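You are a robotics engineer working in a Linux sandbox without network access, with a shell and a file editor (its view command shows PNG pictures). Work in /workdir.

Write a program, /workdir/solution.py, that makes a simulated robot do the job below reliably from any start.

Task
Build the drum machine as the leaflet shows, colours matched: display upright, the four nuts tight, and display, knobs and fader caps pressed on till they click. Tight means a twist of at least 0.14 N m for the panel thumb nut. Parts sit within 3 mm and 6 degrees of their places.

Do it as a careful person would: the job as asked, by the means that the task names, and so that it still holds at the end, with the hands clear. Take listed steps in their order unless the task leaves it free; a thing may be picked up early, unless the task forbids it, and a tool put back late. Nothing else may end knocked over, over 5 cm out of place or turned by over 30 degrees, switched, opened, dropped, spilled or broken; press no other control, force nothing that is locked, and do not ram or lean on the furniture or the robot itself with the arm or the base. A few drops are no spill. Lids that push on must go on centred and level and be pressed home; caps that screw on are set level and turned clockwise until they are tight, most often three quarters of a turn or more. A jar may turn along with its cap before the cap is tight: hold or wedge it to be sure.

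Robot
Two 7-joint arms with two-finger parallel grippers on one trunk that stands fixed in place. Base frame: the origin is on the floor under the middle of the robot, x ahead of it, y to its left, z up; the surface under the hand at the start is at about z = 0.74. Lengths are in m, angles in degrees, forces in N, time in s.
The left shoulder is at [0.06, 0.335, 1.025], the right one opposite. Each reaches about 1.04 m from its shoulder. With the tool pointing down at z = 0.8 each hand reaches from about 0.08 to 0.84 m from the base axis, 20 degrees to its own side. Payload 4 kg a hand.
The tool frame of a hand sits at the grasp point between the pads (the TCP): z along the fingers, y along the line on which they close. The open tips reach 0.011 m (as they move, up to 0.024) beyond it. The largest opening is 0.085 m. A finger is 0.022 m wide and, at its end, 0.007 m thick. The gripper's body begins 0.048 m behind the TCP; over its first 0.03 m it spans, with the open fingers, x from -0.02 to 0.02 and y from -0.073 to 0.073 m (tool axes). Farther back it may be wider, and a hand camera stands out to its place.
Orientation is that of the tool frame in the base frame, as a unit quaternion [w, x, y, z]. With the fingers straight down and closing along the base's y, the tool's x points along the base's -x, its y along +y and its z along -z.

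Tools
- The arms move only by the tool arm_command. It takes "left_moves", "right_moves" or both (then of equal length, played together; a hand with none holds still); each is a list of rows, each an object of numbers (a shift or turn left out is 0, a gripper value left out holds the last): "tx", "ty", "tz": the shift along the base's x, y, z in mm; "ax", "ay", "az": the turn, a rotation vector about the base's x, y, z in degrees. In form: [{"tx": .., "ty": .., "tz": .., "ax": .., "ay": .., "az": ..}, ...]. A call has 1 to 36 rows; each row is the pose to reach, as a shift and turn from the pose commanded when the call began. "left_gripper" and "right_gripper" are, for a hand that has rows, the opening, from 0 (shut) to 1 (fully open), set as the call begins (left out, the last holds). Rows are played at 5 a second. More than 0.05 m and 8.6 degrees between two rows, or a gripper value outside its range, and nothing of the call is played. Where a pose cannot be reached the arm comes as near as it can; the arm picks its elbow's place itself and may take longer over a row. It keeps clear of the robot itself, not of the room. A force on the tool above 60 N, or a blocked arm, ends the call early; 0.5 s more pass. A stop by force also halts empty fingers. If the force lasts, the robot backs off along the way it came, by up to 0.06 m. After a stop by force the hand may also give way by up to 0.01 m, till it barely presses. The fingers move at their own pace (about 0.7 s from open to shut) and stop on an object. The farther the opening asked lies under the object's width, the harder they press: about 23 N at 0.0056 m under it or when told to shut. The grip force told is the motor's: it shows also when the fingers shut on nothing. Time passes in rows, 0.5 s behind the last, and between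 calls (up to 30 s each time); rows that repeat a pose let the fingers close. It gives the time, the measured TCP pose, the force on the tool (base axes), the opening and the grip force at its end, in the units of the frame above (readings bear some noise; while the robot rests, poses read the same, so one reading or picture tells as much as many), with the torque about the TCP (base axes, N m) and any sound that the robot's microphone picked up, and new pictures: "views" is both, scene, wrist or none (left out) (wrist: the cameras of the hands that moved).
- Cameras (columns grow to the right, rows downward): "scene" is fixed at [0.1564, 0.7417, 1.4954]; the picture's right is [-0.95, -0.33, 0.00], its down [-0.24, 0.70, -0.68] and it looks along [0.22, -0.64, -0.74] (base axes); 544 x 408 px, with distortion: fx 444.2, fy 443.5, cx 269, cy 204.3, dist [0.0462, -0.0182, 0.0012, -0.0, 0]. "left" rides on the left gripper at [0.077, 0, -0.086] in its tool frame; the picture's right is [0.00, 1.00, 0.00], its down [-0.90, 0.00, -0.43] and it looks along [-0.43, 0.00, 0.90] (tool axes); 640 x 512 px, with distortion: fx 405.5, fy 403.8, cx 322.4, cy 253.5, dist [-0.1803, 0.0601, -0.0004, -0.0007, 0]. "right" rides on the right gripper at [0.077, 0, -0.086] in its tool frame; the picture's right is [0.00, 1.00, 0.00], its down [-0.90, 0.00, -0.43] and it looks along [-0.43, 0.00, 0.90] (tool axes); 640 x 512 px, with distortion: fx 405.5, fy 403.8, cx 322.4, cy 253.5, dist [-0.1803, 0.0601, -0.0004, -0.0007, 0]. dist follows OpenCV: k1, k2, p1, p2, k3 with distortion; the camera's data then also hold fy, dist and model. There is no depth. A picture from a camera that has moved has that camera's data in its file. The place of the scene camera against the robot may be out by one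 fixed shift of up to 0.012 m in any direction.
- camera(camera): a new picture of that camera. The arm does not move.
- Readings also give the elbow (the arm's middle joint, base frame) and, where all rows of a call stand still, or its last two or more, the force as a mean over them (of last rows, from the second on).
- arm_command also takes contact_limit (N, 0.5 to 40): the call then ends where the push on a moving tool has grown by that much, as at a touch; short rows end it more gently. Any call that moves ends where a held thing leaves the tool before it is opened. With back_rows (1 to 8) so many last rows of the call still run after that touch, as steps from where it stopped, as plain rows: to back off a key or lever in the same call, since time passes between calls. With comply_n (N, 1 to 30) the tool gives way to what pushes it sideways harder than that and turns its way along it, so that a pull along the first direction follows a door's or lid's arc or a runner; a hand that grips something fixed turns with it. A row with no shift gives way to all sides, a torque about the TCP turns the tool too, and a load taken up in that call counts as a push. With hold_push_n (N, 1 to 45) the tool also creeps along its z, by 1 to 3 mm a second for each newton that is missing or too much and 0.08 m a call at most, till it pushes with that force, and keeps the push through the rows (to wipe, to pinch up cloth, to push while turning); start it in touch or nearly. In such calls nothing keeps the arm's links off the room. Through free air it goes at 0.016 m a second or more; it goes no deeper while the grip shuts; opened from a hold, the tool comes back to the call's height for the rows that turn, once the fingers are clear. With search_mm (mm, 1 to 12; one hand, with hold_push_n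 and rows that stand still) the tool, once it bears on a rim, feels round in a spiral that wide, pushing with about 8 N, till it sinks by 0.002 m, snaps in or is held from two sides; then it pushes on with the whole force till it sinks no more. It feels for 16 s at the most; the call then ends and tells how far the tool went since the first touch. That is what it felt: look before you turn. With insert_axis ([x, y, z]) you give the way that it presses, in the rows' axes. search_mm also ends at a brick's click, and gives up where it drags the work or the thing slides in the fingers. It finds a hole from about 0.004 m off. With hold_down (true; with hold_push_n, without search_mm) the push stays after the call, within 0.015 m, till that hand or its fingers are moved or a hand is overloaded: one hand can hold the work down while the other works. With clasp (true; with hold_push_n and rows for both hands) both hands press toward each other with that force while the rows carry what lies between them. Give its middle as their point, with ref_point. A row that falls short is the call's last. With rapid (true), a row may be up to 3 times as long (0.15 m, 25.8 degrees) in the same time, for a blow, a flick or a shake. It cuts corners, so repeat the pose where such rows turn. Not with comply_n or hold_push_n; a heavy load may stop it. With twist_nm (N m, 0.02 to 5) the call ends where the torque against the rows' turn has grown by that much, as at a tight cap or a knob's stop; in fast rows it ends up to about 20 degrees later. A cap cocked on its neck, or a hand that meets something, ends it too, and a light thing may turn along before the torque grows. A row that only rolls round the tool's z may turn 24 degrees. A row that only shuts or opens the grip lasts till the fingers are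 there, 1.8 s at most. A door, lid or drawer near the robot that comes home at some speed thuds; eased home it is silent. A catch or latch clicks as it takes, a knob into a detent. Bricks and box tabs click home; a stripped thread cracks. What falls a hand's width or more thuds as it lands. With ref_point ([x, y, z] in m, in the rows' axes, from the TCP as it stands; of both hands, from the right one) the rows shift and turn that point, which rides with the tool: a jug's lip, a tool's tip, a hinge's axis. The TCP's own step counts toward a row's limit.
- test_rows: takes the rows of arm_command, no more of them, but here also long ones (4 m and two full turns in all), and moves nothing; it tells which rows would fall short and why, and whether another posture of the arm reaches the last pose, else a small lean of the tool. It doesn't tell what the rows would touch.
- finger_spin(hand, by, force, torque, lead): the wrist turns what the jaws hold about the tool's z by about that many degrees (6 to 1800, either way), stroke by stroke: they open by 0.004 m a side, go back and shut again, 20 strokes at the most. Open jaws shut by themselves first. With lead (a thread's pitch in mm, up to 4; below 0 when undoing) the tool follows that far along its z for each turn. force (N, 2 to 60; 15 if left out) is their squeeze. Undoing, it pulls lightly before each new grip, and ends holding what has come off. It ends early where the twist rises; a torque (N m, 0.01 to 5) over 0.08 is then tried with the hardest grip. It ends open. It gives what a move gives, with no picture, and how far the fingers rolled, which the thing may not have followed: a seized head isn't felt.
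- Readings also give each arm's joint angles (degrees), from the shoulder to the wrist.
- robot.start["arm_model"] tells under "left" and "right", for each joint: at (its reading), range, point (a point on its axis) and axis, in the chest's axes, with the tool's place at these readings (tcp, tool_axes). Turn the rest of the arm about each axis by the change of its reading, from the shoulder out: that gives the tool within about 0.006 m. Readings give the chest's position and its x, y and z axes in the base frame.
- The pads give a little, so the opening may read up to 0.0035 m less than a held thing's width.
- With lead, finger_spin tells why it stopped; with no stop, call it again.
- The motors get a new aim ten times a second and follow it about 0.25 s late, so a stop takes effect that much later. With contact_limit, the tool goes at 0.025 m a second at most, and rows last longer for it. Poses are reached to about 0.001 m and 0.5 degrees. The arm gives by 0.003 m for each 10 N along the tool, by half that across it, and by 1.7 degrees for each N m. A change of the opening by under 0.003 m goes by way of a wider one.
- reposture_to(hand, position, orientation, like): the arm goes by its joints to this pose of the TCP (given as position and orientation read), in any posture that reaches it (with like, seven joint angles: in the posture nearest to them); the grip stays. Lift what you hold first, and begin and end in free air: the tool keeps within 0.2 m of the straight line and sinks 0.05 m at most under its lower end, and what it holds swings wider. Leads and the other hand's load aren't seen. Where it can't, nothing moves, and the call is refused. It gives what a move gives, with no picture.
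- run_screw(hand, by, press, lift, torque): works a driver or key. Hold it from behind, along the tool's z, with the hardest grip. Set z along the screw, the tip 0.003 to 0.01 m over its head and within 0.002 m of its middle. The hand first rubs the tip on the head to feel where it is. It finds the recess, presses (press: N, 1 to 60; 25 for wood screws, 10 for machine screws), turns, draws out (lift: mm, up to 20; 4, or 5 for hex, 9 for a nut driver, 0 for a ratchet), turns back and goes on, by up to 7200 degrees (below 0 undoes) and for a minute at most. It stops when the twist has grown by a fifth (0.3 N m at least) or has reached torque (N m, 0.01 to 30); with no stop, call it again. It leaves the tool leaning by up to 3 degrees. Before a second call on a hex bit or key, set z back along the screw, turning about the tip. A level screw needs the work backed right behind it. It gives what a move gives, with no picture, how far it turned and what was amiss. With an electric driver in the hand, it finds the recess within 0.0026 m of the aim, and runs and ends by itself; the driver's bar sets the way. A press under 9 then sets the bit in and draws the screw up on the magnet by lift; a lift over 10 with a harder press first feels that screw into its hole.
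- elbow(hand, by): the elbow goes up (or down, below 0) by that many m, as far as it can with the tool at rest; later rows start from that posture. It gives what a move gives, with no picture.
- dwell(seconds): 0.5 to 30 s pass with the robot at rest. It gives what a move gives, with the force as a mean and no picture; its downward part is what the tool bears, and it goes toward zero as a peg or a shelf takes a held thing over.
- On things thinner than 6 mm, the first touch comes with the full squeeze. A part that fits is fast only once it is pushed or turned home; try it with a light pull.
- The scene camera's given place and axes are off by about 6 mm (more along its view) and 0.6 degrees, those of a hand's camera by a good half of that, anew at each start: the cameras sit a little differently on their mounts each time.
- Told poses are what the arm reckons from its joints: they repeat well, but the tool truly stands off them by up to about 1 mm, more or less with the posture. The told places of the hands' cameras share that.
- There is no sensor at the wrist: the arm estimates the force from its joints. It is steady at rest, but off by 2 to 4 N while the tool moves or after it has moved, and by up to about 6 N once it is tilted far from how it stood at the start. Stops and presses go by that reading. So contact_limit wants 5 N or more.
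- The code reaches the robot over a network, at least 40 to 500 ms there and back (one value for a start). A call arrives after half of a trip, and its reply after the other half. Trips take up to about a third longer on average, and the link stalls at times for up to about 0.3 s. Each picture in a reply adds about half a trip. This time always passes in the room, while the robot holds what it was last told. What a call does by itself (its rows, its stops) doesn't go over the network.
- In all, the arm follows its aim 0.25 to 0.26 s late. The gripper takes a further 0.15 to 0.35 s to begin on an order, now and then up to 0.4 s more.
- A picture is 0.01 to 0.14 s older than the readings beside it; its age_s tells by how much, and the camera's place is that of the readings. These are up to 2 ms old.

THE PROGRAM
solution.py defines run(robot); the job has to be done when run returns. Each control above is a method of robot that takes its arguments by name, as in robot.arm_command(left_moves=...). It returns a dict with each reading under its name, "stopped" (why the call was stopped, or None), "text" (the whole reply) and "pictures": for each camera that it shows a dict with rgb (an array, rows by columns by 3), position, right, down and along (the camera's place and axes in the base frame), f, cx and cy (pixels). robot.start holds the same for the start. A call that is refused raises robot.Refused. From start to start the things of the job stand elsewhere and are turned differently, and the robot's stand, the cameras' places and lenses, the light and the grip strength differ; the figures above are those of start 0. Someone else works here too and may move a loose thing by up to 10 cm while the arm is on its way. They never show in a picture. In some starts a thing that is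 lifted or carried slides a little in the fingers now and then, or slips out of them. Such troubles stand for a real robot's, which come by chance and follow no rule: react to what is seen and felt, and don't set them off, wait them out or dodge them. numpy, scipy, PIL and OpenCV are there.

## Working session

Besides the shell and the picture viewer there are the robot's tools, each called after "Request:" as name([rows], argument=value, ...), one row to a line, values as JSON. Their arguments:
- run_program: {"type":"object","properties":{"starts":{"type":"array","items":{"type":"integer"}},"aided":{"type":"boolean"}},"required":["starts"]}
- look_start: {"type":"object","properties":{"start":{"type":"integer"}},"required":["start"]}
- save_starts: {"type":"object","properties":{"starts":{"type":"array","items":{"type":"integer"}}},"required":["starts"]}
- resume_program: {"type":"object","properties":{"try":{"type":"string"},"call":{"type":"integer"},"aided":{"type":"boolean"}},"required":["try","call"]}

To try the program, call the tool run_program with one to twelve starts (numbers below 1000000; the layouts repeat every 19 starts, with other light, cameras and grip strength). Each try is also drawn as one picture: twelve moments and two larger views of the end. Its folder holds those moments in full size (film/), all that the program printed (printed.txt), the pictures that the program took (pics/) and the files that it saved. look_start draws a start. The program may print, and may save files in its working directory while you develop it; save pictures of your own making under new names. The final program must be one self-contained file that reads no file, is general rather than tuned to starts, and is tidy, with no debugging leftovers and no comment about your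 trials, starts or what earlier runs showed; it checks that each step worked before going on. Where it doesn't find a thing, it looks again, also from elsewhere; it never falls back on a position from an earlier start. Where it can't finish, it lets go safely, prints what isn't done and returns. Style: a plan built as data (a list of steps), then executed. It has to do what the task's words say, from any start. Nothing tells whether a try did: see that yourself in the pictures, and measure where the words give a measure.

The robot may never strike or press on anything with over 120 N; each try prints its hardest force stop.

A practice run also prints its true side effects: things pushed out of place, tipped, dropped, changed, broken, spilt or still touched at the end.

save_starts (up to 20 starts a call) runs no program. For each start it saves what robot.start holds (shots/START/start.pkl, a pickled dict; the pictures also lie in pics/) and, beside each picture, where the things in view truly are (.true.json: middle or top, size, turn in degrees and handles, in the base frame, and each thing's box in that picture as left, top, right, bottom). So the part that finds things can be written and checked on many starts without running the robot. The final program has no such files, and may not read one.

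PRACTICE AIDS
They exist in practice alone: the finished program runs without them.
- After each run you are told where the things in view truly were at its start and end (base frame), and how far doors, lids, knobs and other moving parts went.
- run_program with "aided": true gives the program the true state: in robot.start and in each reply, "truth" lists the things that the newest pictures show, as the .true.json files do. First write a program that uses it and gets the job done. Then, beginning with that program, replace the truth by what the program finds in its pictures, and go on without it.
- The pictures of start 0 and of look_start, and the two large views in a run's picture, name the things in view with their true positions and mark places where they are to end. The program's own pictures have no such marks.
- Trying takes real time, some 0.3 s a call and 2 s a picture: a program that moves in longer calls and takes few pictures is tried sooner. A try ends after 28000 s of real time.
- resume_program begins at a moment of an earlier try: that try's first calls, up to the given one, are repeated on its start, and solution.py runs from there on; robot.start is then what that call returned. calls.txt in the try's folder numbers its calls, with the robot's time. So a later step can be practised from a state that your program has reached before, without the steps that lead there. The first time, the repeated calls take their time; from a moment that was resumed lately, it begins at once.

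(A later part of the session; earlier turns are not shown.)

```bash
cd /workdir && cat src/30_camera.py src/50_arm.py
```

```text
# ---------------------------------------------------------------- pictures and model fitting

class View:
    """One picture of a hand camera, with the camera's place and the fingers that stand in it."""

    def __init__(self, picture, arm):
        self.arm, self.rgb = arm, picture["rgb"]
        self.lens = np.array([[picture["f"], 0, picture["cx"]], [0, picture["fy"], picture["cy"]], [0, 0, 1]])
        self.dist = np.array(picture["dist"], float)
        self.told = camera_frame(picture)
        self.tool = self.told @ inverse(arm.mount)
        self.fingers = finger_shape(arm.width)
        self.tone = cv2.GaussianBlur(16 * np.sqrt(self.rgb.astype(np.float32) + 4), (0, 0), 0.6)

    @property
    def pose(self):
        return self.told @ self.arm.mount_error

    @property
    def eye(self):
        return self.pose[:3, 3]

    def pixels(self, points):
        """Pixels of points that are given in the camera's frame."""
        x, y = np.moveaxis(points[..., :2] / np.maximum(points[..., 2:], 1e-3), -1, 0)
        k1, k2, p1, p2, k3 = self.dist
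        r = x * x + y * y
        gain = 1 + r * (k1 + r * (k2 + r * k3))
        bent = np.stack([x * gain + 2 * p1 * x * y + p2 * (r + 2 * x * x), y * gain + p1 * (r + 2 * y * y) + 2 * p2 * x * y], -1)
        return bent * self.lens.diagonal()[:2] + self.lens[:2, 2]

    def project(self, points):
        return self.pixels(carry(inverse(self.pose), points))

    def rays(self, pixels):
        flat = cv2.undistortPointsIter(np.asarray(pixels, float).reshape(-1, 1, 2), self.lens, self.dist, None, None,
                                       (cv2.TERM_CRITERIA_COUNT, 20, 0))[:, 0]
        return unit(np.c_[flat, np.ones(len(flat))]) @ self.pose[:3, :3].T

    def on_level(self, pixels, z):
        rays = self.rays(pixels)
        return self.eye + rays * (z - self.eye[2]) / np.minimum(rays[:, 2:], -1e-3)

    def in_frame(self, pixels, margin=4):
        size = np.array(self.rgb.shape[1::-1])
        return ((pixels > margin) & (pixels < size - 1 - margin)).all(-1)

    def shows(self, points):
        """Which points lie in the picture and not behind a finger."""
        to_tool = inverse(self.tool)
        return self.in_frame(self.project(points)) & ~self.fingers.hidden(carry(to_tool, points), carry(to_tool, self.eye))

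    def sample(self, image, pixels):
        pixels = pixels.astype(np.float32)
        return cv2.remap(image, pixels[..., 0], pixels[..., 1], cv2.INTER_CUBIC, borderMode=cv2.BORDER_REPLICATE)

    def edges(self, shape, pose, reach, cover=()):
        """Where the picture has edges within `reach` pixels of those of the posed shape."""
        index, outline = shape.visible(carry(inverse(pose), self.eye))
        points = carry(pose, shape.points[index])
        keep = self.in_frame(self.project(points)) if shape is self.fingers else self.shows(points)
        for other, place in cover:
            keep &= ~other.hidden(carry(inverse(place), points), carry(inverse(place), self.eye))
        index, outline, points = index[keep], outline[keep], points[keep]
        if not len(index):
            return Edges(self, np.zeros((0, 3)), np.zeros((0, 2)), np.zeros((0, 2)), np.zeros(0), outline)
        pixels = self.project(points)
        along = unit(self.project(points + 1e-4 * shape.along[index] @ pose[:3, :3].T) - pixels)
        across = along[:, ::-1] * [-1, 1]
        steps = np.arange(-reach - 1, reach + 1.01, 0.5)
        line = pixels[:, None] + steps[:, None] * across[:, None]
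        profile = sum(self.sample(self.tone, line + k * along[:, None]) for k in (-1, 0, 1)) / 3
        slope = np.linalg.norm(profile[:, 2:] - profile[:, :-2], axis=2)
        before, here, after, steps = slope[:, :-2], slope[:, 1:-1], slope[:, 2:], steps[2:-2]
        merit = np.where((here >= before) & (here > after), np.minimum(here, 25) * np.exp(-(steps / reach) ** 2), 0)
        best = np.arange(len(index)), merit.argmax(1)
        weight = np.clip((here[best] - 4) / 12, 0, 1) * (merit[best] > 0)
        fine = 0.25 * (before - after)[best] / np.minimum((before - 2 * here + after)[best], -1e-6)
        offset = np.where(weight > 0, steps[best[1]] + fine, 0)
        return Edges(self, shape.points[index], pixels + offset[:, None] * across, across, weight, outline)


@dataclass
class Edges:
    view: View
    points: np.ndarray
    found: np.ndarray
    across: np.ndarray
    weight: np.ndarray
    outline: np.ndarray

    def misses(self, pose, camera=None):
        seen = carry(inverse(self.view.pose if camera is None else camera) @ pose, self.points)
        return ((self.view.pixels(seen) - self.found) * self.across).sum(1)


def camera_frame(picture):
    u, _, vt = np.linalg.svd(np.c_[picture["right"], picture["down"], picture["along"]])
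    return frame(u @ vt, picture["position"])


def robust_step(misses, weight, scale, stiffness, drift=0.0):
    """One Gauss-Newton step that discounts outliers; `stiffness` pulls `drift` back to zero."""
    count = len(stiffness)
    start = misses(np.zeros(count))
    slopes = np.stack([(misses(probe) - start) / 1e-5 for probe in 1e-5 * np.eye(count)], 1)
    step = np.zeros(count)
    for _ in range(4):
        weighted = slopes.T * (weight / (1 + ((start + slopes @ step) / scale) ** 2))
        step = -np.linalg.solve(weighted @ slopes + np.diag(stiffness), weighted @ start + stiffness * drift)
    return step


FREE = np.array([1e4, 1e4, 1e4, 3, 3, 3])
FLAT = np.array([1e4, 1e4, 1e12, 1e9, 1e9, 3])
LEVEL = np.array([1e4, 1e4, 1e4, 1e9, 1e9, 3])


def track(views, shape, pose, reaches=(4, 3, 2, 1.5), stiffness=FREE, cover=()):
    """Fits the shape's edges to the pictures; gives the pose and the share of its edges that were found there."""
    for reach in reaches:
        found = [view.edges(shape, pose, reach, cover) for view in views]
        weight = np.concatenate([e.weight for e in found])
        if weight.sum() < 8:
            return pose, 0.0
        step = robust_step(lambda s: np.concatenate([e.misses(nudge(pose, s)) for e in found]), weight, reach / 3, stiffness)
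        pose = nudge(pose, step)
    misses = np.concatenate([e.misses(pose) for e in found])
    return pose, float(np.mean(weight * np.exp(-0.5 * (misses / 0.7) ** 2)))


def calibrate(arm, views, shape, pose):
    """Finds how the hand's camera truly sits on its mount, from its own fingers and one thing seen from several sides."""
    stiffness = np.r_[[2e5] * 3, [1e5] * 3, FREE]
    for reach in (12, 9, 6, 4, 3, 2, 1.5, 1.5):
        things = [view.edges(shape, pose, reach) for view in views]
        fingers = [view.edges(view.fingers, view.tool, reach) for view in views]

        def misses(step):
            error, moved = nudge(arm.mount_error, step[:6]), nudge(pose, step[6:])
            return np.concatenate([e.misses(moved, e.view.told @ error) for e in things] +
                                  [e.misses(e.view.tool, e.view.told @ error) for e in fingers])

        weight = np.concatenate([e.weight for e in things] + [e.weight * e.outline for e in fingers])
        drift = np.r_[arm.mount_error[:3, 3], np.radians(turn_vector(arm.mount_error[:3, :3])), np.zeros(6)]
        step = robust_step(misses, weight, reach / 3, stiffness, drift)
        arm.mount_error, pose = nudge(arm.mount_error, step[:6]), nudge(pose, step[6:])
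    return track(views, shape, pose, (1.5,))


# ---------------------------------------------------------------- the arms

DOWN = np.diag([-1.0, 1.0, -1.0])
EASY_POSTURE = np.array([0.0, 30, -15, 90, 0, 60, 0])


def downward(pos, yaw=0.0, pitch=0.0):
    """A tool pose that points down. At yaw 0 the camera is on the robot's side; a pitch lowers it."""
    return frame(turn(Z, yaw) @ turn(Y, -pitch) @ DOWN, pos)


class Arm:
    def __init__(self, robot, name):
        self.robot, self.name = robot, name
        self.side = 1 if name == "left" else -1
        start, model = robot.start, robot.start["arm_model"][name]
        chest = frame(np.array(start["chest axes"]).T, start["chest position"])
        self.zero, self.limits = np.array(model["at"]), np.array(model["range"])
        self.pivots, self.axes = carry(chest, model["point"]), unit(model["axis"]) @ chest[:3, :3].T
        self.home = chest @ frame(Rotation.from_matrix(np.array(model["tool_axes"]).T).as_matrix(), model["tcp"])
        self.read(start)
        self.aim, self.steady = self.pose, 3
        self.mount = inverse(self.pose) @ camera_frame(start["pictures"][name])
        self.mount_error = np.eye(4)

    def read(self, reply):
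        w, x, y, z = reply[f"{self.name}_orientation"]
        self.pose = frame(Rotation.from_quat([x, y, z, w]).as_matrix(), reply[f"{self.name}_position"])
        self.joints = np.array(reply[f"{self.name}_joint angles"])
        self.force = np.array(reply[f"{self.name}_contact_force"])
        self.width = reply[f"{self.name}_grip_width"]
        self.reply = reply

    def chain(self, joints):
        """The tool's pose, and each joint's pivot and axis, at these joint angles."""
        total, pivots, axes = np.eye(4), [], []
        for pivot, axis, angle in zip(self.pivots, self.axes, np.radians(joints - self.zero)):
            pivots.append(carry(total, pivot))
            axes.append(total[:3, :3] @ axis)
            rot = cv2.Rodrigues(axis * angle)[0]
            total = total @ frame(rot, pivot - rot @ pivot)
        return total @ self.home, np.array(pivots), np.array(axes)

    def posture(self, pose, seed=None):
        """Joint angles with the elbow up that reach the pose well within the limits, or None."""
        wrist = pose[:3, 3] - pose[:3, 2] * np.linalg.norm(self.home[:3, 3] - self.pivots[5])
        if not 0.262 < np.linalg.norm(wrist - self.pivots[1]) < 0.722:
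            return None
        joints = np.array(EASY_POSTURE if seed is None else seed, float)
        for count in range(60):
            tool, pivots, axes = self.chain(joints)
            error = np.r_[pose[:3, 3] - tool[:3, 3], 0.3 * np.cross(tool[:3, 2], pose[:3, 2])]
            if np.linalg.norm(error) < 3e-4 and count > 8:
                break
            swing = axes - np.outer(axes @ tool[:3, 2], tool[:3, 2])
            slopes = np.c_[np.cross(axes, tool[:3, 3] - pivots), 0.3 * swing][:6].T
            solver = slopes.T @ np.linalg.inv(slopes @ slopes.T + 1e-5 * np.eye(6))
            wish = np.radians(EASY_POSTURE - joints)[:6] * [0, 0, 0.5, 0, 0.05, 0] * (count < 12)
            step = solver @ (error - slopes @ wish) + wish
            joints[:6] += np.degrees(step / max(1, np.abs(step).max() / 0.35))
        else:
            return None
        joints[6] += turn_vector(pose[:3, :3] @ tool[:3, :3].T) @ axes[6]
        if seed is None:
            joints[6] = (joints[6] + 180) % 360 - 180
        return joints if ((joints > self.limits[:, 0] + 4) & (joints < self.limits[:, 1] - 4)).all() else None

    def swing_to(self, pose, joints=None):
        """Goes to the pose by the joints, in a fresh posture."""
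        joints = self.posture(pose) if joints is None else joints
        x, y, z, w = Rotation.from_matrix(pose[:3, :3]).as_quat()
        self.read(self.robot.reposture_to(hand=self.name, position=pose[:3, 3].tolist(), orientation=[w, x, y, z], like=joints.tolist()))
        self.aim, self.steady = self.pose, 1

    def rows(self, poses, stride):
        path, last = [], self.aim
        for pose in poses:
            travel, spin = pose[:3, 3] - last[:3, 3], turn_vector(pose[:3, :3] @ last[:3, :3].T)
            count = int(max(1, np.ceil(np.linalg.norm(travel) / stride), np.ceil(np.linalg.norm(spin) / 8.4)))
            path += [frame(turn(spin, np.linalg.norm(spin) * k) @ last[:3, :3], last[:3, 3] + travel * k)
                     for k in np.arange(1, count + 1) / count]
            last = pose
        return path

    def go(self, *poses, width=None, stride=0.04, look=False, **options):
        """Moves through the poses; gives the reason for a stop, or None."""
        path = self.rows(poses or [self.aim], stride)
        while path:
            part, path = path[:36], path[36:]
            rows = [np.r_[(p[:3, 3] - self.aim[:3, 3]) / MM, turn_vector(p[:3, :3] @ self.aim[:3, :3].T)] for p in part]
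            order = {f"{self.name}_moves": [dict(zip(("tx", "ty", "tz", "ax", "ay", "az"), row.tolist())) for row in rows]}
            if width is not None:
                order[f"{self.name}_gripper"] = float(np.clip(width / STROKE, 0, 1))
            if look and not path:
                order["views"] = "wrist"
            self.read(self.robot.arm_command(**order, **options))
            self.follow(part[-1], self.reply["stopped"] or "hold_push_n" in options or "comply_n" in options)
            if self.reply["stopped"]:
                break
        return self.reply["stopped"]

    def follow(self, wanted, broken):
        """Keeps track of the commanded pose: the joints stick a little, so readings scatter round it."""
        distance, angle = gap(wanted, self.pose)
        if broken or distance > 0.004 or angle > 2:
            self.aim, self.steady = self.pose, 0
        elif np.linalg.norm(self.force) > 6:
            self.aim = wanted
        else:
            self.steady = min(self.steady + 1, 6)
            off = inverse(wanted) @ self.pose
            self.aim = nudge(wanted, np.r_[off[:3, 3], np.radians(turn_vector(off[:3, :3]))] / self.steady)

    def look(self, *poses, **options):
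        """Moves through the poses, comes to rest and takes a picture."""
        last = poses[-1] if poses else self.aim
        if self.go(*poses, last, last, look=True, **options) and self.name not in self.reply["pictures"]:
            self.go(look=True)
        return View(self.reply["pictures"][self.name], self)
```

```bash
cd /workdir && cat dev/devkit.py dev/dk.py dev/expbase.py dev/exp1.py dev/exp2.py dev/mont.py; cat runs/008_start0/printed.txt | cut -c1-260; tail -5 runs/008_start0/calls.txt
```

```text
# ---- dev helpers
import pickle, time as _time
_n=[0]
def keep(view,name):
    p=view.arm.reply['pictures'][view.arm.name]
    pickle.dump(dict(p,hand=view.arm.name,mount=view.arm.mount,fix=view.arm.mount_error,width=view.arm.width,time=view.arm.reply.get('time')),open(name+'.pkl','wb'))
    cv2.imwrite(name+'.png',view.rgb[:,:,::-1]); return view
def say(tag,arm):
    r=arm.reply; known=('left_','right_','chest','time','left joints','right joints')
    extra=[l for l in r['text'].split('\n') if not l.startswith(known)]
    print(f"[{r.get('time')}] {tag}: p",np.round(arm.pose[:3,3],4),'hd',round(heading(arm.pose@frame(DOWN)),2),'tilt',round(180-tilt(arm.pose),2),'F',arm.force,'T',r[arm.name+'_ft_torque'],'w',arm.width,r[arm.name+'_finger_force'],extra or '')
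def ps(T): return f"{np.round(T[:3,3]*1000,2)} hd {heading(T):.2f} tilt {tilt(T):.2f}"
import glob,pickle,types,sys
for _f in sorted(glob.glob('/workdir/src/[0-8]*.py')): exec(open(_f).read())
def load(path,fix=None):
    p=pickle.load(open('/workdir/runs/'+path+'.pkl','rb'))
    arm=types.SimpleNamespace(mount=p['mount'],mount_error=p['fix'] if fix is None else fix,width=p['width'],name=p['hand'])
    return View(p,arm)
def ps(T): return f"{np.round(T[:3,3]*1000,2)} hd {heading(T):.2f} tilt {tilt(T):.2f}"
def draw(v,items,sc=2,box=None,gamma=1):
    im=cv2.resize((255*(v.rgb[:,:,::-1]/255.)**gamma).astype(np.uint8),None,fx=sc,fy=sc,interpolation=cv2.INTER_CUBIC)
    for shape,pose in items:
        idx,_=shape.visible(carry(inverse(pose),v.eye)); P=carry(pose,shape.points[idx])
        if not len(P): continue
        for u in v.project(P[v.shows(P)]):
            cv2.circle(im,(int(round((u[0]+.5)*sc-.5)),int(round((u[1]+.5)*sc-.5))),0 if sc<4 else 1,(255,0,255),-1)
    if box is not None:
        im=cv2.copyMakeBorder(im,200*sc,200*sc,200*sc,200*sc,0); im=im[(box[1]+200)*sc:(box[3]+200)*sc,(box[0]+200)*sc:(box[2]+200)*sc]
    return im
def around(v,p,r): u=np.clip(v.project(np.array(p)),0,[640,512]).astype(int); return (u[0]-r,u[1]-r,u[0]+r,u[1]+r)
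def grid(ims,cols,path='/workdir/view/a.png'):
    H=max(i.shape[0] for i in ims);W=max(i.shape[1] for i in ims)
    ims=[np.pad(i,((0,H-i.shape[0]),(0,W-i.shape[1]),(0,0))) for i in ims]
    while len(ims)%cols: ims.append(np.zeros_like(ims[0]))
    cv2.imwrite(path,np.vstack([np.hstack(ims[i:i+cols]) for i in range(0,len(ims),cols)]))
def fitdims(views,build,P,T,freepose=(),reaches=(3,2,1.5,1.5,1.2),cover=()):
    P=dict(P); keys=list(P)
    for reach in reaches:
        sh=build(**P); obs=[v.edges(sh,T,reach,cover) for v in views]; w=np.concatenate([o.weight for o in obs])
        from scipy.spatial import cKDTree
        idx=[cKDTree(sh.points).query(o.points)[1] if len(o.points) else np.zeros(0,int) for o in obs]
        def res(x):
            s=build(**{k:P[k]+x[i] for i,k in enumerate(keys)})
            st=np.zeros(6); st[list(freepose)]=x[len(keys):]; Q=nudge(T,st)
            return np.concatenate([((v.project(carry(Q,s.points[i]))-o.found)*o.across).sum(1) for v,i,o in zip(views,idx,obs)])
        x=robust_step(res,w,reach/3,np.r_[[1.]*len(keys),FREE[list(freepose)]])
        for i,k in enumerate(keys): P[k]+=x[i]
        st=np.zeros(6); st[list(freepose)]=x[len(keys):]; T=nudge(T,st)
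    print(', '.join(f'{k}={v:.2f}' for k,v in P.items()),'|',ps(T))
    return P,T
import types
def arms(robot,run='007_start0'):
    st=pickle.load(open('/workdir/shots/0/start.pkl','rb')); now=robot.start; out=[]
    for h,n in(('left','case0'),('right','cr0')):
        a=Arm(types.SimpleNamespace(start=st),h); a.robot=robot; a.read(now); a.aim,a.steady=a.pose,1; out.append(a)
    out[0].mount_error=pickle.load(open('/workdir/dev/cl_fix0.pkl','rb'))[0]
    out[1].mount_error=pickle.load(open('/workdir/dev/cr_fix0.pkl','rb'))[0]
    return out
def best(arm,part,seat,grips):
    opts=[]
    for g in grips:
        q1=arm.posture(shift(z=.05)@part@g)
        if q1 is None: continue
        for sy in seat:
            q2=arm.posture(shift(z=.05)@sy@g,q1)
            if q2 is not None: opts.append((max(abs(q1[6]),abs(q2[6]))+abs(q1[6]-q2[6])*.3,len(opts),g,sy,q1))
    return min(opts)[2:]
def fetch(arm,tag,shape,xy,yaw,z,width,tipz,yaws,seat,syms):
    part=frame(turn(Z,yaw),(*xy,z))
    g,seat,q=best(arm,part,[seat@frame(turn(Z,a)) for a in syms],[frame(turn(Z,a)@DOWN,(0,0,tip_reach(width)+tipz)) for a in yaws])
    arm.go(frame(arm.aim[:3,:3],[*arm.aim[:2,3],.90]))
    arm.swing_to(shift(z=.12)@part@g,q)
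    v=keep(arm.look(shift(z=.035)@part@g@shift(x=-.03),width=width+.012),tag+'_a'); p,s=track([v],shape,part,(8,6,4,3,2,1.5),FLAT)
    if shape in(NUT,KNOB): p=frame(part[:3,:3],p[:3,3])
    print(tag,'seen',ps(p),round(s,2)); part=p
    arm.go(shift(z=.03)@part@g,part@g,part@g,stride=.01,contact_limit=8)
    arm.go(width=0); say('shut',arm)
    v=keep(arm.look(shift(z=.06)@part@g,stride=.02),tag+'_b'); p,s=track([v],shape,v.tool@inverse(g),(5,3,2,1.5)); print('  in hand',ps(inverse(v.tool@inverse(g))@p),round(s,2))
    return g,seat
def bring(arm,tag,shape,g,seat,ref,refshape,z):
    v=keep(arm.look(shift(z=.055)@seat@g,shift(z=z)@seat@g),tag+'_c')
    p,s=track([v],shape,v.tool@inverse(g),(5,3,2,1.5)); print('  in hand',ps(inverse(v.tool@inverse(g))@p),round(s,2))
    r,s=track([v],refshape,ref,(4,3,2,1.5),LEVEL,[(shape,p)]); print('  ref',ps(r),round(s,2))
    return r@inverse(ref)@seat
def feel(arm,g,seat,zs,limit=6):
    for z in zs:
        st=arm.go(shift(z=z*MM)@seat@g,stride=.002,contact_limit=limit); say(f'  z{z} -> {np.round((inverse(seat)@arm.pose@inverse(g))[:3,3]/MM,1)}',arm)
        if st: return True
def push(arm,g,seat,n,rows=8,**kw):
    arm.go(*[arm.aim]*rows,hold_push_n=n,**kw); say(f'  push {n} -> {np.round((inverse(seat)@arm.pose@inverse(g))[:3,3]/MM,1)}',arm)
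def leave(arm,tag,shape,seat,width,cover=()):
    arm.go(width=width+.005); say('  open',arm)
    v=keep(arm.look(shift(z=.04)@arm.aim,stride=.01),tag+'_d'); p,s=track([v],shape,seat,(5,3,2,1.5),LEVEL,cover); print('  left at',ps(inverse(seat)@p),round(s,2))
def orbit(arm,c,shape,T,tag):
    V=[]
    s=arm.side
    arm.swing_to(downward([c[0],c[1],0.93],0 if False else s*10))
    for i,(yaw,pitch,z) in enumerate(((10,0,.90),(70,20,.88),(130,0,.90),(190,0,.86),(90,-12,.90))):
        V.append(keep(arm.look(downward([c[0],c[1],z],s*yaw,pitch)),f'{tag}{i}'))
    T,q=calibrate(arm,V,shape,T); print(tag,ps(T),q,'fix',ps(arm.mount_error),turn_vector(arm.mount_error[:3,:3]))
    return T
def run(robot):
    L,R=Arm(robot,'left'),Arm(robot,'right')
    panel=orbit(R,(.547,-.25),PANEL,frame(turn(Z,-90),(.547,-.25,.764)),'cr')
    R.swing_to(downward([.3,-.55,1.0],-90)); print(R.joints)
    board=orbit(L,(.55,.33),BOARD,frame(turn(Z,-90),(.55,.33,.763)),'cl')
    V=[keep(L.look(downward([.53,.04,.90],yaw)),f'case{i}') for i,yaw in enumerate((90,0))]
    V.append(keep(L.look(downward([.58,.04,.90],0)),'case2'))
    case,q=track(V,CASE,frame(turn(Z,-90),(.53,.04,.7487)),(6,4,3,2,1.5)); print('case',ps(case),q)
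    for v in V: print('  ',ps(track([v],CASE,case)[0]))
    grip=frame(turn(Z,90)@DOWN,(-.006,-.006,tip_reach(.057)+.0008))
    L.go(shift(z=.1)@board@grip,width=.065)
    v=keep(L.look(shift(z=.02)@board@grip),'pre'); board,q=track([v],BOARD,board); print('board',ps(board),q)
    L.go(board@grip,stride=.005,contact_limit=8); say('down',L)
    L.go(width=0); say('shut',L)
    v=keep(L.look(),'held0'); b,q=track([v],BOARD,board); print('board',ps(b),q,'in hand',ps(inverse(b)@v.tool@frame(DOWN)))
    v=keep(L.look(shift(z=.045)@L.aim,stride=.01),'held1'); say('lift',L); b,q=track([v],BOARD,v.tool@inverse(grip)); print('board',ps(b),q,'in hand',ps(inverse(b)@v.tool@frame(DOWN)))
    grip=inverse(b)@v.tool
    seat=case@shift(z=.011)
    v=keep(L.look(shift(z=.048)@seat@grip),'held2'); say('over',L); b,q=track([v],BOARD,v.tool@inverse(grip)); print('board',ps(b),q,'in hand',ps(inverse(b)@v.tool@frame(DOWN)))
    grip=inverse(b)@v.tool
    v=keep(L.look(shift(z=.035)@seat@grip,stride=.005),'held3'); b,q=track([v],BOARD,v.tool@inverse(grip)); print('board in case',ps(inverse(case)@b),q)
    for z in(.032,.030,.028,.026,.02,.01,.004,.002,0,-.002):
        st=L.go(shift(z=z)@seat@grip,stride=.002,contact_limit=8); say(f'z{z}',L)
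        if st: break
    v=keep(L.look(),'held4'); b,q=track([v],BOARD,v.tool@inverse(grip)); print('board in case',ps(inverse(case)@b),q)
    L.go(width=.065); say('open',L)
    v=keep(L.look(shift(z=.1)@L.aim),'after'); b,q=track([v],BOARD,b); print('board in case',ps(inverse(case)@b),q)
import types
def arms(robot,run='007_start0'):
    st=pickle.load(open('/workdir/shots/0/start.pkl','rb')); now=robot.start; out=[]
    for h,n in(('left','case0'),('right','cr0')):
        a=Arm(types.SimpleNamespace(start=st),h); a.robot=robot; a.read(now); a.aim,a.steady=a.pose,1; out.append(a)
    out[0].mount_error=pickle.load(open('/workdir/dev/cl_fix0.pkl','rb'))[0]
    out[1].mount_error=pickle.load(open('/workdir/dev/cr_fix0.pkl','rb'))[0]
    return out
def best(arm,part,seat,grips):
    opts=[]
    for g in grips:
        q1=arm.posture(shift(z=.05)@part@g)
        if q1 is None: continue
        for sy in seat:
            q2=arm.posture(shift(z=.05)@sy@g,q1)
            if q2 is not None: opts.append((max(abs(q1[6]),abs(q2[6]))+abs(q1[6]-q2[6])*.3,len(opts),g,sy,q1))
    return min(opts)[2:]
def fetch(arm,tag,shape,xy,yaw,z,width,tipz,yaws,seat,syms):
    part=frame(turn(Z,yaw),(*xy,z))
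    g,seat,q=best(arm,part,[seat@frame(turn(Z,a)) for a in syms],[frame(turn(Z,a)@DOWN,(0,0,tip_reach(width)+tipz)) for a in yaws])
    arm.go(frame(arm.aim[:3,:3],[*arm.aim[:2,3],.90]))
    arm.swing_to(shift(z=.12)@part@g,q)
    v=keep(arm.look(shift(z=.035)@part@g@shift(x=-.03),width=width+.012),tag+'_a'); p,s=track([v],shape,part,(8,6,4,3,2,1.5),FLAT)
    if shape in(NUT,KNOB): p=frame(part[:3,:3],p[:3,3])
    print(tag,'seen',ps(p),round(s,2)); part=p
    arm.go(shift(z=.03)@part@g,part@g,part@g,stride=.01,contact_limit=8)
    arm.go(width=0); say('shut',arm)
    v=keep(arm.look(shift(z=.06)@part@g,stride=.02),tag+'_b'); p,s=track([v],shape,v.tool@inverse(g),(5,3,2,1.5)); print('  in hand',ps(inverse(v.tool@inverse(g))@p),round(s,2))
    return g,seat
def bring(arm,tag,shape,g,seat,ref,refshape,z):
    v=keep(arm.look(shift(z=.055)@seat@g,shift(z=z)@seat@g),tag+'_c')
    p,s=track([v],shape,v.tool@inverse(g),(5,3,2,1.5)); print('  in hand',ps(inverse(v.tool@inverse(g))@p),round(s,2))
    r,s=track([v],refshape,ref,(4,3,2,1.5),LEVEL,[(shape,p)]); print('  ref',ps(r),round(s,2))
    return r@inverse(ref)@seat
def feel(arm,g,seat,zs,limit=6):
    for z in zs:
        st=arm.go(shift(z=z*MM)@seat@g,stride=.002,contact_limit=limit); say(f'  z{z} -> {np.round((inverse(seat)@arm.pose@inverse(g))[:3,3]/MM,1)}',arm)
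        if st: return True
def push(arm,g,seat,n,rows=8,**kw):
    arm.go(*[arm.aim]*rows,hold_push_n=n,**kw); say(f'  push {n} -> {np.round((inverse(seat)@arm.pose@inverse(g))[:3,3]/MM,1)}',arm)
def leave(arm,tag,shape,seat,width,cover=()):
    arm.go(width=width+.005); say('  open',arm)
    v=keep(arm.look(shift(z=.04)@arm.aim,stride=.01),tag+'_d'); p,s=track([v],shape,seat,(5,3,2,1.5),LEVEL,cover); print('  left at',ps(inverse(seat)@p),round(s,2))
def run(robot):
    print(robot.start.keys(),robot.start['pictures'].keys())
    L,R=arms(robot)
    board=frame(turn(Z,-90),(.5304,.04,.7628))
    for tag,xy,yaw,at in(('red',(.396,.153),-38,(-72,-6)),('or1',(.427,.221),-16,(-28,-6)),('ye',(.431,.428),123,(16,-6)),('or2',(.358,.288),57,(-28,-50))):
        g,seat=fetch(L,tag,PAD,xy,yaw,.7487,.026,.009,(0,90,180,270),board@shift(at[0]*MM,at[1]*MM),(0,90,180,270))
        seat=bring(L,tag,PAD,g,seat,board,BOARD,.028)
        feel(L,g,seat,(10,5,-3))
        leave(L,tag,PAD,seat,.026)
    g,seat=fetch(L,'disp',DISPLAY,(.3223,.0844),-174,.7487,.022,.007,(0,180),board@shift(.069,.046),(0,))
    seat=bring(L,'disp',DISPLAY,g,seat,board,BOARD,.035)
    feel(L,g,seat,(10,5,-3))
    for n in(6,10,15,22): push(L,g,seat,n)
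    leave(L,'disp',DISPLAY,seat,.022)
    keep(L.look(downward((.53,.04,.9),90)),'end')
import sys,cv2,numpy as np,glob
# usage: mont.py dir cols scale names...
d,cols,sc=sys.argv[1],int(sys.argv[2]),float(sys.argv[3])
ims=[]
for n in sys.argv[4:]:
    crop=None
    if '@' in n: n,c=n.split('@'); crop=list(map(int,c.split(',')))
    im=cv2.imread(f'{d}/{n}.png')
    if crop: im=im[crop[1]:crop[3],crop[0]:crop[2]]
    im=cv2.resize(im,None,fx=sc,fy=sc,interpolation=cv2.INTER_CUBIC if sc>1 else cv2.INTER_AREA)
    cv2.putText(im,n.split('/')[-1],(3,14),0,0.5,(0,255,255),1)
    ims.append(im)
H=max(i.shape[0] for i in ims);W=max(i.shape[1] for i in ims)
ims=[np.pad(i,((0,H-i.shape[0]),(0,W-i.shape[1]),(0,0))) for i in ims]
while len(ims)%cols: ims.append(np.zeros_like(ims[0]))
cv2.imwrite('/workdir/view/a.png',np.vstack([np.hstack(ims[i:i+cols]) for i in range(0,len(ims),cols)]))
dict_keys(['stopped', 'text', 'time', 'left_position', 'left_orientation', 'left_contact_force', 'left_mean force', 'left_ft_torque', 'left_grip_width', 'left_finger_force', 'left_joint angles', 'left_elbow', 'right_position', 'right_orientation', 'right_conta
red seen [396.46 153.12 748.7 ] hd -37.39 tilt 0.00 0.69
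[98.1] shut: p [0.3972 0.1534 0.7814] hd 142.8 tilt 0.11 F [-0.4  0.4  1.4] T [0.0, -0.02, 0.23] w 0.0259 22.2 
  in hand [-2.86 -0.04 -1.09] hd -0.19 tilt 7.61 0.49
  in hand [-0.28 -0.04 -1.23] hd 0.02 tilt 6.19 0.54
  ref [530.9  39.6 763.4] hd -89.86 tilt 0.00 0.71
[105.3]   z10 -> [-0.3  0.   9.3]: p [0.5244 0.1116 0.8051] hd 180.0 tilt 0.11 F [0.1 0.8 1.5] T [-0.08, 0.03, -0.11] w 0.0259 23.3 
[106.7]   z5 -> [-0.1  0.2  4.9]: p [0.5245 0.1119 0.8007] hd 180.0 tilt 0.26 F [ 0.1 -0.2  0.5] T [0.05, -0.09, -0.04] w 0.0259 22.7 
[108.6]   z-3 -> [ 0.5 -0.1 -0.1]: p [0.5251 0.1116 0.7957] hd 180.0 tilt 0.26 F [-0.8  1.2  1.8] T [-0.17, -0.05, 0.09] w 0.0259 22.8 ["stopped in row 4 (left hand): the force on the tool changed by as much as was asked; the commanded pose now lies on the row
[110.0]   open: p [0.525  0.1117 0.7956] hd 180.0 tilt 0.26 F [-0.6  1.3  1. ] T [-0.15, -0.01, 0.14] w 0.0313 0.0 
  left at [-0.29 -0.22 -0.91] hd -0.02 tilt 0.00 0.72
or1 seen [427.44 220.77 748.7 ] hd -16.26 tilt 0.00 0.76
[123.0] shut: p [0.4269 0.2203 0.781 ] hd 163.45 tilt 0.26 F [0.  1.  1.3] T [-0.08, 0.02, 0.15] w 0.0259 23.3 
  in hand [-0.06  0.03 -0.84] hd -0.12 tilt 5.65 0.54
  in hand [ 0.4   0.02 -0.73] hd 0.09 tilt 6.62 0.56
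  ref [530.91  39.32 763.57] hd -89.91 tilt 0.00 0.67
[130.3]   z10 -> [0.  0.4 9.4]: p [0.5248 0.0676 0.8054] hd 179.77 tilt 0.26 F [-1.4  0.3  2. ] T [0.1, -0.29, 0.16] w 0.0259 23.4 
[131.7]   z5 -> [0.2 0.4 4.8]: p [0.525  0.0676 0.8008] hd 179.77 tilt 0.26 F [-1.9  0.2  1. ] T [0.09, -0.28, 0.16] w 0.0259 22.8 
[133.3]   z-3 -> [ 0.3  0.2 -0.8]: p [0.5252 0.0674 0.7952] hd 180.0 tilt 0.11 F [-0.5  0.3  4.7] T [0.0, 0.14, 0.03] w 0.0259 22.5 
[135.4]   open: p [0.5252 0.0675 0.7952] hd -179.66 tilt 0.11 F [ 0.6 -0.2  1.1] T [0.03, 0.12, 0.04] w 0.031 0.1 
  left at [ 0.53  0.62 -0.22] hd 0.07 tilt 0.00 0.79
ye seen [431.38 427.7  748.7 ] hd 122.98 tilt 0.00 0.72
[148.7] shut: p [0.4313 0.4279 0.7814] hd -146.65 tilt 0.11 F [-0.2  0.5  0.8] T [0.09, -0.03, 0.05] w 0.0259 22.9 
  in hand [-0.26  2.31 -1.22] hd 0.21 tilt 0.86 0.73
  in hand [-0.31  1.81 -0.9 ] hd 0.18 tilt 1.23 0.74
  ref [531.25  39.99 763.48] hd -90.06 tilt 0.00 0.64
[157.0]   z10 -> [-0.1  0.5  9.9]: p [0.5248 0.0239 0.8058] hd 179.77 tilt 0.11 F [-0.5  0.5  0.7] T [-0.05, 0.03, 0.1] w 0.0259 22.7 
[158.4]   z5 -> [0.2 0.2 4.6]: p [0.5251 0.0242 0.8005] hd 179.89 tilt 0.11 F [0.4 0.9 0.9] T [-0.01, 0.07, 0.0] w 0.0259 22.9 
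[159.9]   z-3 -> [-0.4  0.2 -0.4]: p [0.525  0.0235 0.7955] hd 179.77 tilt 0.11 F [-1.5  0.4  5.5] T [0.22, -0.18, 0.0] w 0.0259 22.4 
[161.8]   open: p [0.5249 0.0236 0.7955] hd 179.77 tilt 0.11 F [-0.3 -0.2  0.7] T [0.16, -0.08, -0.04] w 0.0313 0.1 
  left at [-0.82 -0.46  0.24] hd -0.30 tilt 0.00 0.76
or2 seen [358.53 287.84 748.7 ] hd 56.84 tilt 0.00 0.68
[176.2] shut: p [0.3591 0.2879 0.7814] hd 146.76 tilt 0.11 F [-0.7  0.9  1.4] T [-0.04, -0.09, -0.04] w 0.0259 22.3 
  in hand [ 0.11  0.55 -1.32] hd -0.23 tilt 5.52 0.52
  in hand [ 0.14  1.   -1.34] hd -0.24 tilt 2.88 0.48
  ref [531.57  39.27 763.32] hd -90.07 tilt 0.00 0.61
[183.8]   z10 -> [-0.7  0.4  9.9]: p [0.4813 0.0665 0.8056] hd 179.89 tilt 0.32 F [0.1 0.9 1. ] T [0.1, 0.03, 0.01] w 0.0259 22.5 
[185.2]   z5 -> [ 0.3 -0.2  4.9]: p [0.4819 0.0675 0.8006] hd 180.0 tilt 0.32 F [0.8 0.9 0.1] T [0.08, 0.18, 0.11] w 0.0259 22.8 
[186.9]   z-3 -> [ 0.2 -0.4  0.5]: p [0.4821 0.0674 0.7962] hd 180.0 tilt 0.26 F [-0.7  1.8  2.3] T [-0.15, -0.14, -0.09] w 0.0259 23.3 ["stopped in row 4 (left hand): the force on the tool changed by as much as was asked; the commanded pose now lies on the ro
[188.3]   open: p [0.4822 0.0674 0.7962] hd 180.0 tilt 0.26 F [-0.4  1.4  1.7] T [-0.12, -0.12, -0.12] w 0.0313 0.1 
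  left at [-0.19 -0.15  0.51] hd -0.21 tilt 0.00 0.79
disp seen [322.31  84.01 748.7 ] hd -173.68 tilt 0.00 0.78
[207.3] shut: p [0.3221 0.084  0.7793] hd 6.19 tilt 0.34 F [-1.5  0.6  1.7] T [-0.15, -0.19, -0.18] w 0.022 22.8 
  in hand [-0.5   0.02 -0.45] hd 0.02 tilt 2.64 0.6
  in hand [-0.43 -0.   -0.2 ] hd 0.17 tilt 2.30 0.77
  ref [531.29  39.73 763.06] hd -90.10 tilt 0.00 0.67
[216.7]   z10 -> [-0.2 -0.1  9.9]: p [ 0.577  -0.0292  0.8035] hd 89.84 tilt 0.16 F [-1.   1.9 -0.3] T [-0.4, -0.07, 0.04] w 0.022 23.0 
[218.1]   z5 -> [-0.5 -0.4  6.5]: p [ 0.5767 -0.0289  0.8001] hd 89.84 tilt 0.16 F [-4.1  1.2  4.2] T [-0.04, -0.07, 0.04] w 0.022 23.0 
[220.0]   z-3 -> [-0.6 -0.5  3.6]: p [ 0.5766 -0.0288  0.7972] hd 89.84 tilt 0.16 F [-1.5  1.1  1.3] T [-0.02, -0.11, 0.07] w 0.022 23.2 ["stopped in row 5 (left hand): the force on the tool changed by as much as was asked; the commanded pose now lies on the r
[222.4]   push 6 -> [-0.4 -0.3  3.6]: p [ 0.5768 -0.029   0.7972] hd 89.84 tilt 0.16 F [-4.3  2.2  5.7] T [0.03, 0.03, 0.07] w 0.022 22.6 
[224.8]   push 10 -> [-0.4 -0.3  3.6]: p [ 0.5768 -0.029   0.7972] hd 89.84 tilt 0.16 F [-6.2  3.5 10.1] T [0.0, 0.03, 0.06] w 0.022 22.9 
[227.2]   push 15 -> [-0.3 -0.3 -0.2]: p [ 0.5769 -0.0291  0.7934] hd 89.92 tilt 0.0 F [-8.   5.7 16. ] T [-0.07, 0.12, 0.09] w 0.022 22.8 ['heard: snap']
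[229.6]   push 22 -> [-0.2 -0.2 -0.3]: p [ 0.5769 -0.0292  0.7933] hd 89.92 tilt 0.16 F [-8.   6.4 20.8] T [0.02, 0.19, 0.07] w 0.022 23.4 
[231.3]   open: p [ 0.5772 -0.029   0.7926] hd 89.92 tilt 0.16 F [-0.4  0.   1.4] T [0.02, -0.06, 0.17] w 0.0274 0.0 
  left at [-0.1   0.34  0.02] hd 0.23 tilt 0.00 0.8
98 227.2 s arm_command
99 229.6 s arm_command
100 231.3 s arm_command
101 233.5 s arm_command
102 235.5 s arm_command
```

View /workdir/start0/pics/000_scene.png

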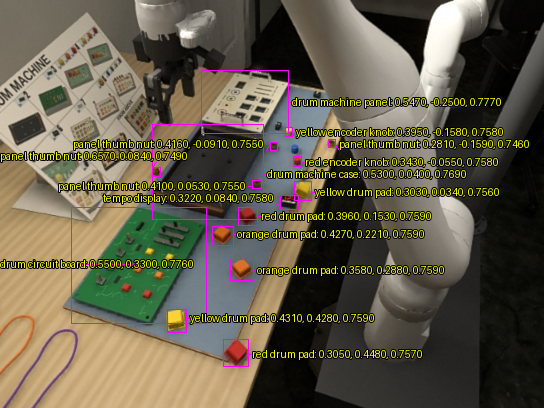

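```bash
cd /workdir && ls runs/008_start0 runs/008_start0/film | head -80; python3 dev/tab.py 2>&1 | head -60; cat dev/tab.py
```

```text
runs/008_start0:
calls.txt
disp_a.pkl
disp_a.png
disp_b.pkl
disp_b.png
disp_c.pkl
disp_c.png
disp_d.pkl
disp_d.png
end.pkl
end.png
film
film.png
or1_a.pkl
or1_a.png
or1_b.pkl
or1_b.png
or1_c.pkl
or1_c.png
or1_d.pkl
or1_d.png
or2_a.pkl
or2_a.png
or2_b.pkl
or2_b.png
or2_c.pkl
or2_c.png
or2_d.pkl
or2_d.png
pics
printed.txt
red_a.pkl
red_a.png
red_b.pkl
red_b.png
red_c.pkl
red_c.png
red_d.pkl
red_d.png
solution.py
ye_a.pkl
ye_a.png
ye_b.pkl
ye_b.png
ye_c.pkl
ye_c.png
ye_d.pkl
ye_d.png

runs/008_start0/film:
00_0s.png
01_18s.png
02_31s.png
03_52s.png
04_71s.png
05_91s.png
06_102s.png
07_123s.png
08_147s.png
09_175s.png
10_201s.png
11_236s.png
--- 0 16
   drum circuit board [0.55, 0.33, 0.776] [0.24, 0.16, 0.03] -90.0 0 [0.761, 0.791] 
   drum machine case [0.53, 0.04, 0.769] [0.27, 0.172, 0.04] -90.0 0 [0.749, 0.789] 
   drum machine panel [0.547, -0.25, 0.777] [0.25, 0.17, 0.032] -90.0 0 [0.761, 0.792] 
   orange drum pad [0.358, 0.288, 0.759] [0.031, 0.031, 0.021] 57.0 0 [0.749, 0.77] 
   orange drum pad [0.427, 0.221, 0.759] [0.031, 0.031, 0.021] -16.0 0 [0.749, 0.77] 
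   panel thumb nut [0.281, -0.159, 0.746] [0.02, 0.02, 0.013] 68.0 0 [0.74, 0.753] 
   panel thumb nut [0.41, 0.053, 0.755] [0.02, 0.02, 0.013] -147.0 0 [0.749, 0.762] 
   panel thumb nut [0.416, -0.091, 0.755] [0.02, 0.02, 0.013] -123.0 0 [0.749, 0.762] 
   panel thumb nut [0.657, 0.084, 0.749] [0.02, 0.02, 0.013] -89.0 90 [0.736, 0.762] 
   red drum pad [0.305, 0.448, 0.757] [0.031, 0.031, 0.021] 159.0 20 [0.74, 0.773] 
   red drum pad [0.396, 0.153, 0.759] [0.031, 0.031, 0.021] -38.0 0 [0.749, 0.77] 
   red encoder knob [0.343, -0.055, 0.758] [0.018, 0.018, 0.018] 15.0 0 [0.749, 0.767] 
   tempo display [0.322, 0.084, 0.758] [0.036, 0.022, 0.018] -174.0 0 [0.749, 0.766] 
   yellow drum pad [0.303, 0.034, 0.756] [0.031, 0.031, 0.021] -179.0 22 [0.74, 0.771] 
   yellow drum pad [0.431, 0.428, 0.759] [0.031, 0.031, 0.021] 123.0 0 [0.749, 0.77] 
   yellow encoder knob [0.395, -0.158, 0.758] [0.018, 0.018, 0.018] 6.0 0 [0.749, 0.767] 
--- 1 16
   drum circuit board [0.5, 0.23, 0.776] [0.24, 0.16, 0.03] -90.0 0 [0.761, 0.791] 
   drum machine case [0.48, -0.06, 0.769] [0.27, 0.172, 0.04] -90.0 0 [0.749, 0.789] 
   drum machine panel [0.497, -0.35, 0.777] [0.25, 0.17, 0.032] -90.0 0 [0.761, 0.792] 
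   panel thumb nut [0.255, 0.188, 0.748] [0.02, 0.02, 0.013] 16.0 21 [0.737, 0.759] 
   panel thumb nut [0.608, -0.082, 0.749] [0.02, 0.02, 0.013] 93.0 90 [0.736, 0.762] 
   tempo display [0.245, 0.096, 0.751] [0.036, 0.022, 0.018] 91.0 90 [0.74, 0.762] 
   yellow drum pad [0.255, 0.042, 0.756] [0.031, 0.031, 0.021] -159.0 19 [0.74, 0.773] 
--- 2 16
   drum circuit board [0.612, 0.388, 0.776]  -89.0 0 [0.761, 0.791] 
   drum machine case [0.595, 0.098, 0.769]  -89.0 0 [0.749, 0.789] 
   drum machine panel [0.615, -0.192, 0.777]  -89.0 0 [0.761, 0.792] 
   panel thumb nut [0.365, 0.329, 0.749]  87.0 90 [0.736, 0.762] 
   tempo display [0.341, 0.069, 0.749]  167.0 0 [0.74, 0.757] 
   yellow drum pad [0.457, 0.527, 0.758]  116.0 25 [0.74, 0.776] 
--- 3 16
   drum circuit board [0.6, 0.28, 0.776]  -90.0 0 [0.761, 0.791] 
   drum machine case [0.62, 0.004, 0.769]  -95.0 0 [0.749, 0.789] 
   drum machine panel [0.597, -0.3, 0.777]  -90.0 0 [0.761, 0.792] 
   orange drum pad [0.345, 0.221, 0.755]  16.0 18 [0.74, 0.77] 
   panel thumb nut [0.339, 0.067, 0.746]  157.0 180 [0.74, 0.753] 
   tempo display [0.341, 0.108, 0.751]  -79.0 90 [0.74, 0.762] 
--- 4 16
   drum circuit board [0.55, 0.43, 0.776]  -90.0 0 [0.761, 0.791] 
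   drum machine case [0.53, 0.14, 0.769]  -90.0 0 [0.749, 0.789] 
   drum machine panel [0.547, -0.15, 0.777]  -90.0 0 [0.761, 0.792] 
   red drum pad [0.305, 0.497, 0.757]  75.0 20 [0.74, 0.773] 
   tempo display [0.287, 0.155, 0.749]  98.0 0 [0.74, 0.757] 
--- 5 16
   drum circuit board [0.55, 0.38, 0.776]  -90.0 0 [0.761, 0.791] 
   drum machine case [0.53, 0.09, 0.769]  -90.0 0 [0.749, 0.789] 
   drum machine panel [0.547, -0.2, 0.777]  -90.0 0 [0.761, 0.792] 
   tempo display [0.298, 0.147, 0.753]  -175.0 16 [0.74, 0.767] 
   yellow drum pad [0.305, 0.352, 0.756]  -85.0 25 [0.74, 0.773] 
--- 6 16
   drum circuit board [0.5, 0.28, 0.776]  -90.0 0 [0.761, 0.791] 
   drum machine case [0.48, -0.01, 0.769]  -90.0 0 [0.749, 0.789] 
   drum machine panel [0.497, -0.3, 0.777]  -90.0 0 [0.761, 0.792] 
   orange drum pad [0.25, 0.404, 0.755]  -82.0 21 [0.74, 0.771] 
   panel thumb nut [0.252, 0.332, 0.749]  89.0 90 [0.736, 0.762] 
   tempo display [0.366, 0.194, 0.758]  -150.0 0 [0.749, 0.766] 
   yellow drum pad [0.258, 0.02, 0.757]  -56.0 21 [0.74, 0.775] 
--- 7 16
import json
for s in range(19):
    T={}
    for c in ('scene','left','right'):
        for t in json.load(open(f'shots/{s}/pics/000_{c}.true.json'))['things']:
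            T[(t['name'],tuple(t['centre']))]=t
    print('---',s,len(T))
    for k,t in sorted(T.items()):
        extra={a:b for a,b in t.items() if a not in('name','centre','size','yaw','tilt','foot_top_z','box')}
        if t['tilt']>0 or 'case' in t['name'] or 'display' in t['name'] or 'fader' in t['name'] or s<1 or 'board' in t['name'] or t['name'].endswith('panel'):
            print('  ',t['name'],t['centre'],t['size'] if s<2 else '',t['yaw'],t['tilt'],t['foot_top_z'],extra or '')
```

```bash
cd /workdir && ls runs/002_start1 runs/003_start0 runs/004_start0 runs/005_start0 runs/006_start0 runs/007_start0 | grep -v pkl | tr '\n' ' '; python3 dev/mont.py . 2 1 runs/008_start0/end start0/pics/000_right runs/007_start0/cr0 runs/007_start0/cr3
```

```text
runs/002_start1: pics  runs/003_start0: calls.txt film film.png leaf0.png leaf1.png leaf10.png leaf11.png leaf2.png leaf3.png leaf4.png leaf5.png leaf6.png leaf7.png leaf8.png leaf9.png leaf_all.png pics printed.txt solution.py  runs/004_start0: board0.png board1.png board2.png board3.png board4.png board5.png boardlow0.png boardlow1.png boardlow2.png calls.txt case0.png case1.png case2.png case3.png disp.png disp2.png fader.png fader2.png fader3.png film film.png knobs.png nutside.png pad.png panel0.png panel1.png panel2.png panel3.png pics post.png printed.txt solution.py  runs/005_start0: calls.txt cl0.png cl1.png cl2.png cl3.png cl4.png cl5.png cl6.png cl7.png cl8.png cr0.png cr1.png cr2.png cr3.png cr4.png cr5.png cr6.png cr7.png cr8.png film film.png fr0.png fr1.png fr2.png fr3.png fr4.png fr5.png fr6.png g0.png g1.png g2.png g3.png g4.png g5.png pics printed.txt solution.py  runs/006_start0: calls.txt film film.png pics printed.txt solution.py  runs/007_start0: after.png calls.txt case0.png case1.png case2.png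 cl0.png cl1.png cl2.png cl3.png cl4.png cr0.png cr1.png cr2.png cr3.png cr4.png film film.png held0.png held1.png held2.png held3.png held4.png pics pre.png printed.txt solution.py 
```

View /workdir/view/a.png

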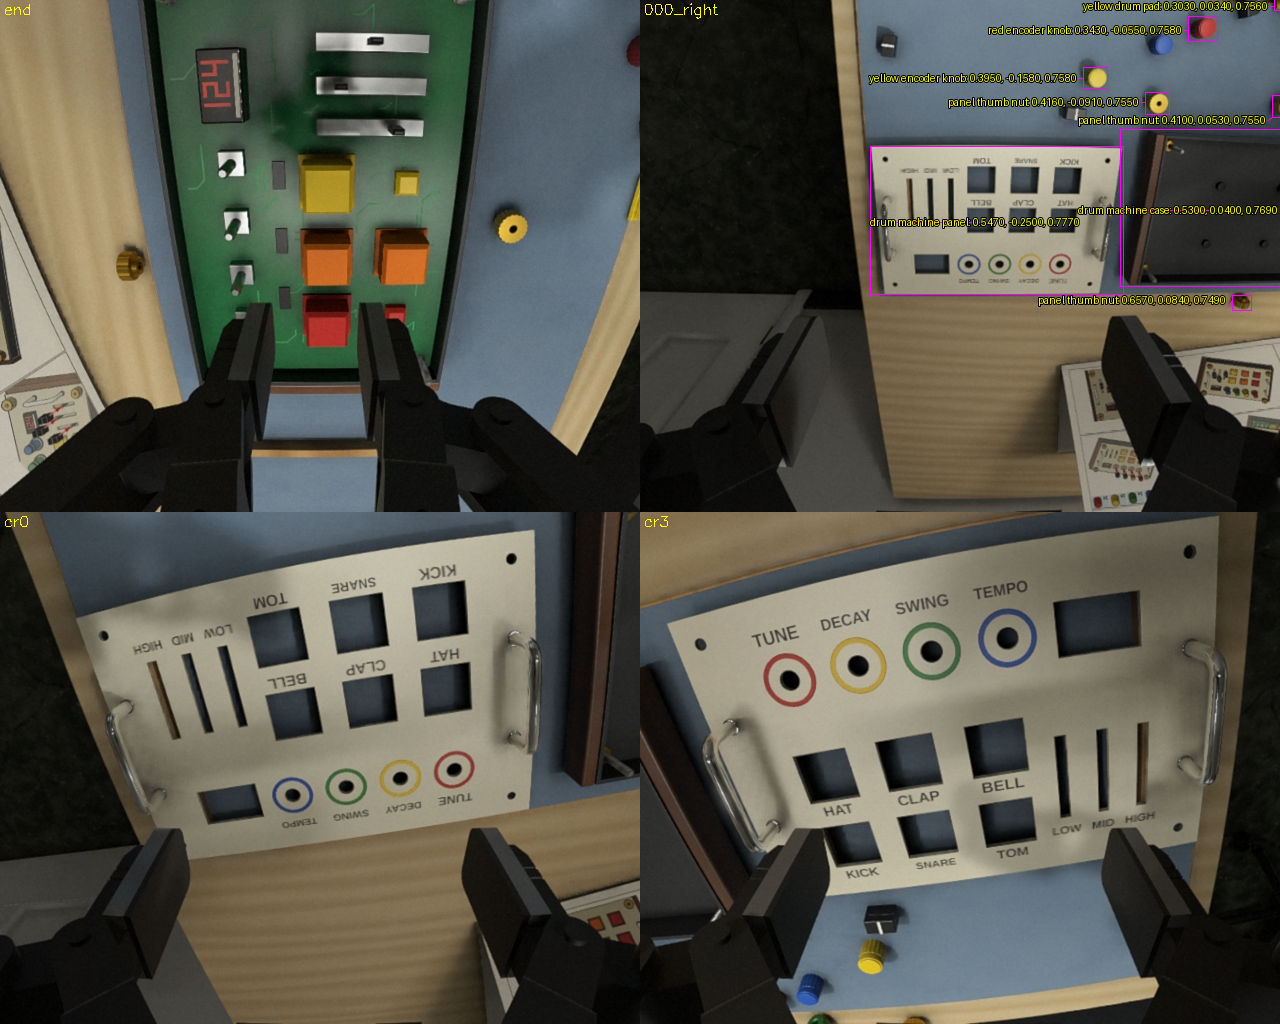

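```bash
cd /workdir && python3 dev/mont.py . 2 1 runs/004_start0/knobs runs/004_start0/fader runs/004_start0/fader2 runs/004_start0/fader3; grep -n "knobs\|fader" runs/004_start0/solution.py | head; ls runs/004_start0 | grep -v png | tr '\n' ' '
```

```text
54:    view('right','knobs',[0.35,-0.09,0.758],0.16,60,-20)
55:    view('right','fader',[0.425,-0.18,0.758],0.15,0,0)
56:    view('right','fader2',[0.425,-0.18,0.758],0.16,60,-20)
57:    view('right','fader3',[0.425,-0.18,0.758],0.16,-40,-20)
board0.pkl board1.pkl board2.pkl board3.pkl board4.pkl board5.pkl boardlow0.pkl boardlow1.pkl boardlow2.pkl calls.txt case0.pkl case1.pkl case2.pkl case3.pkl disp.pkl disp2.pkl fader.pkl fader2.pkl fader3.pkl film knobs.pkl nutside.pkl pad.pkl panel0.pkl panel1.pkl panel2.pkl panel3.pkl pics post.pkl printed.txt solution.py 
```

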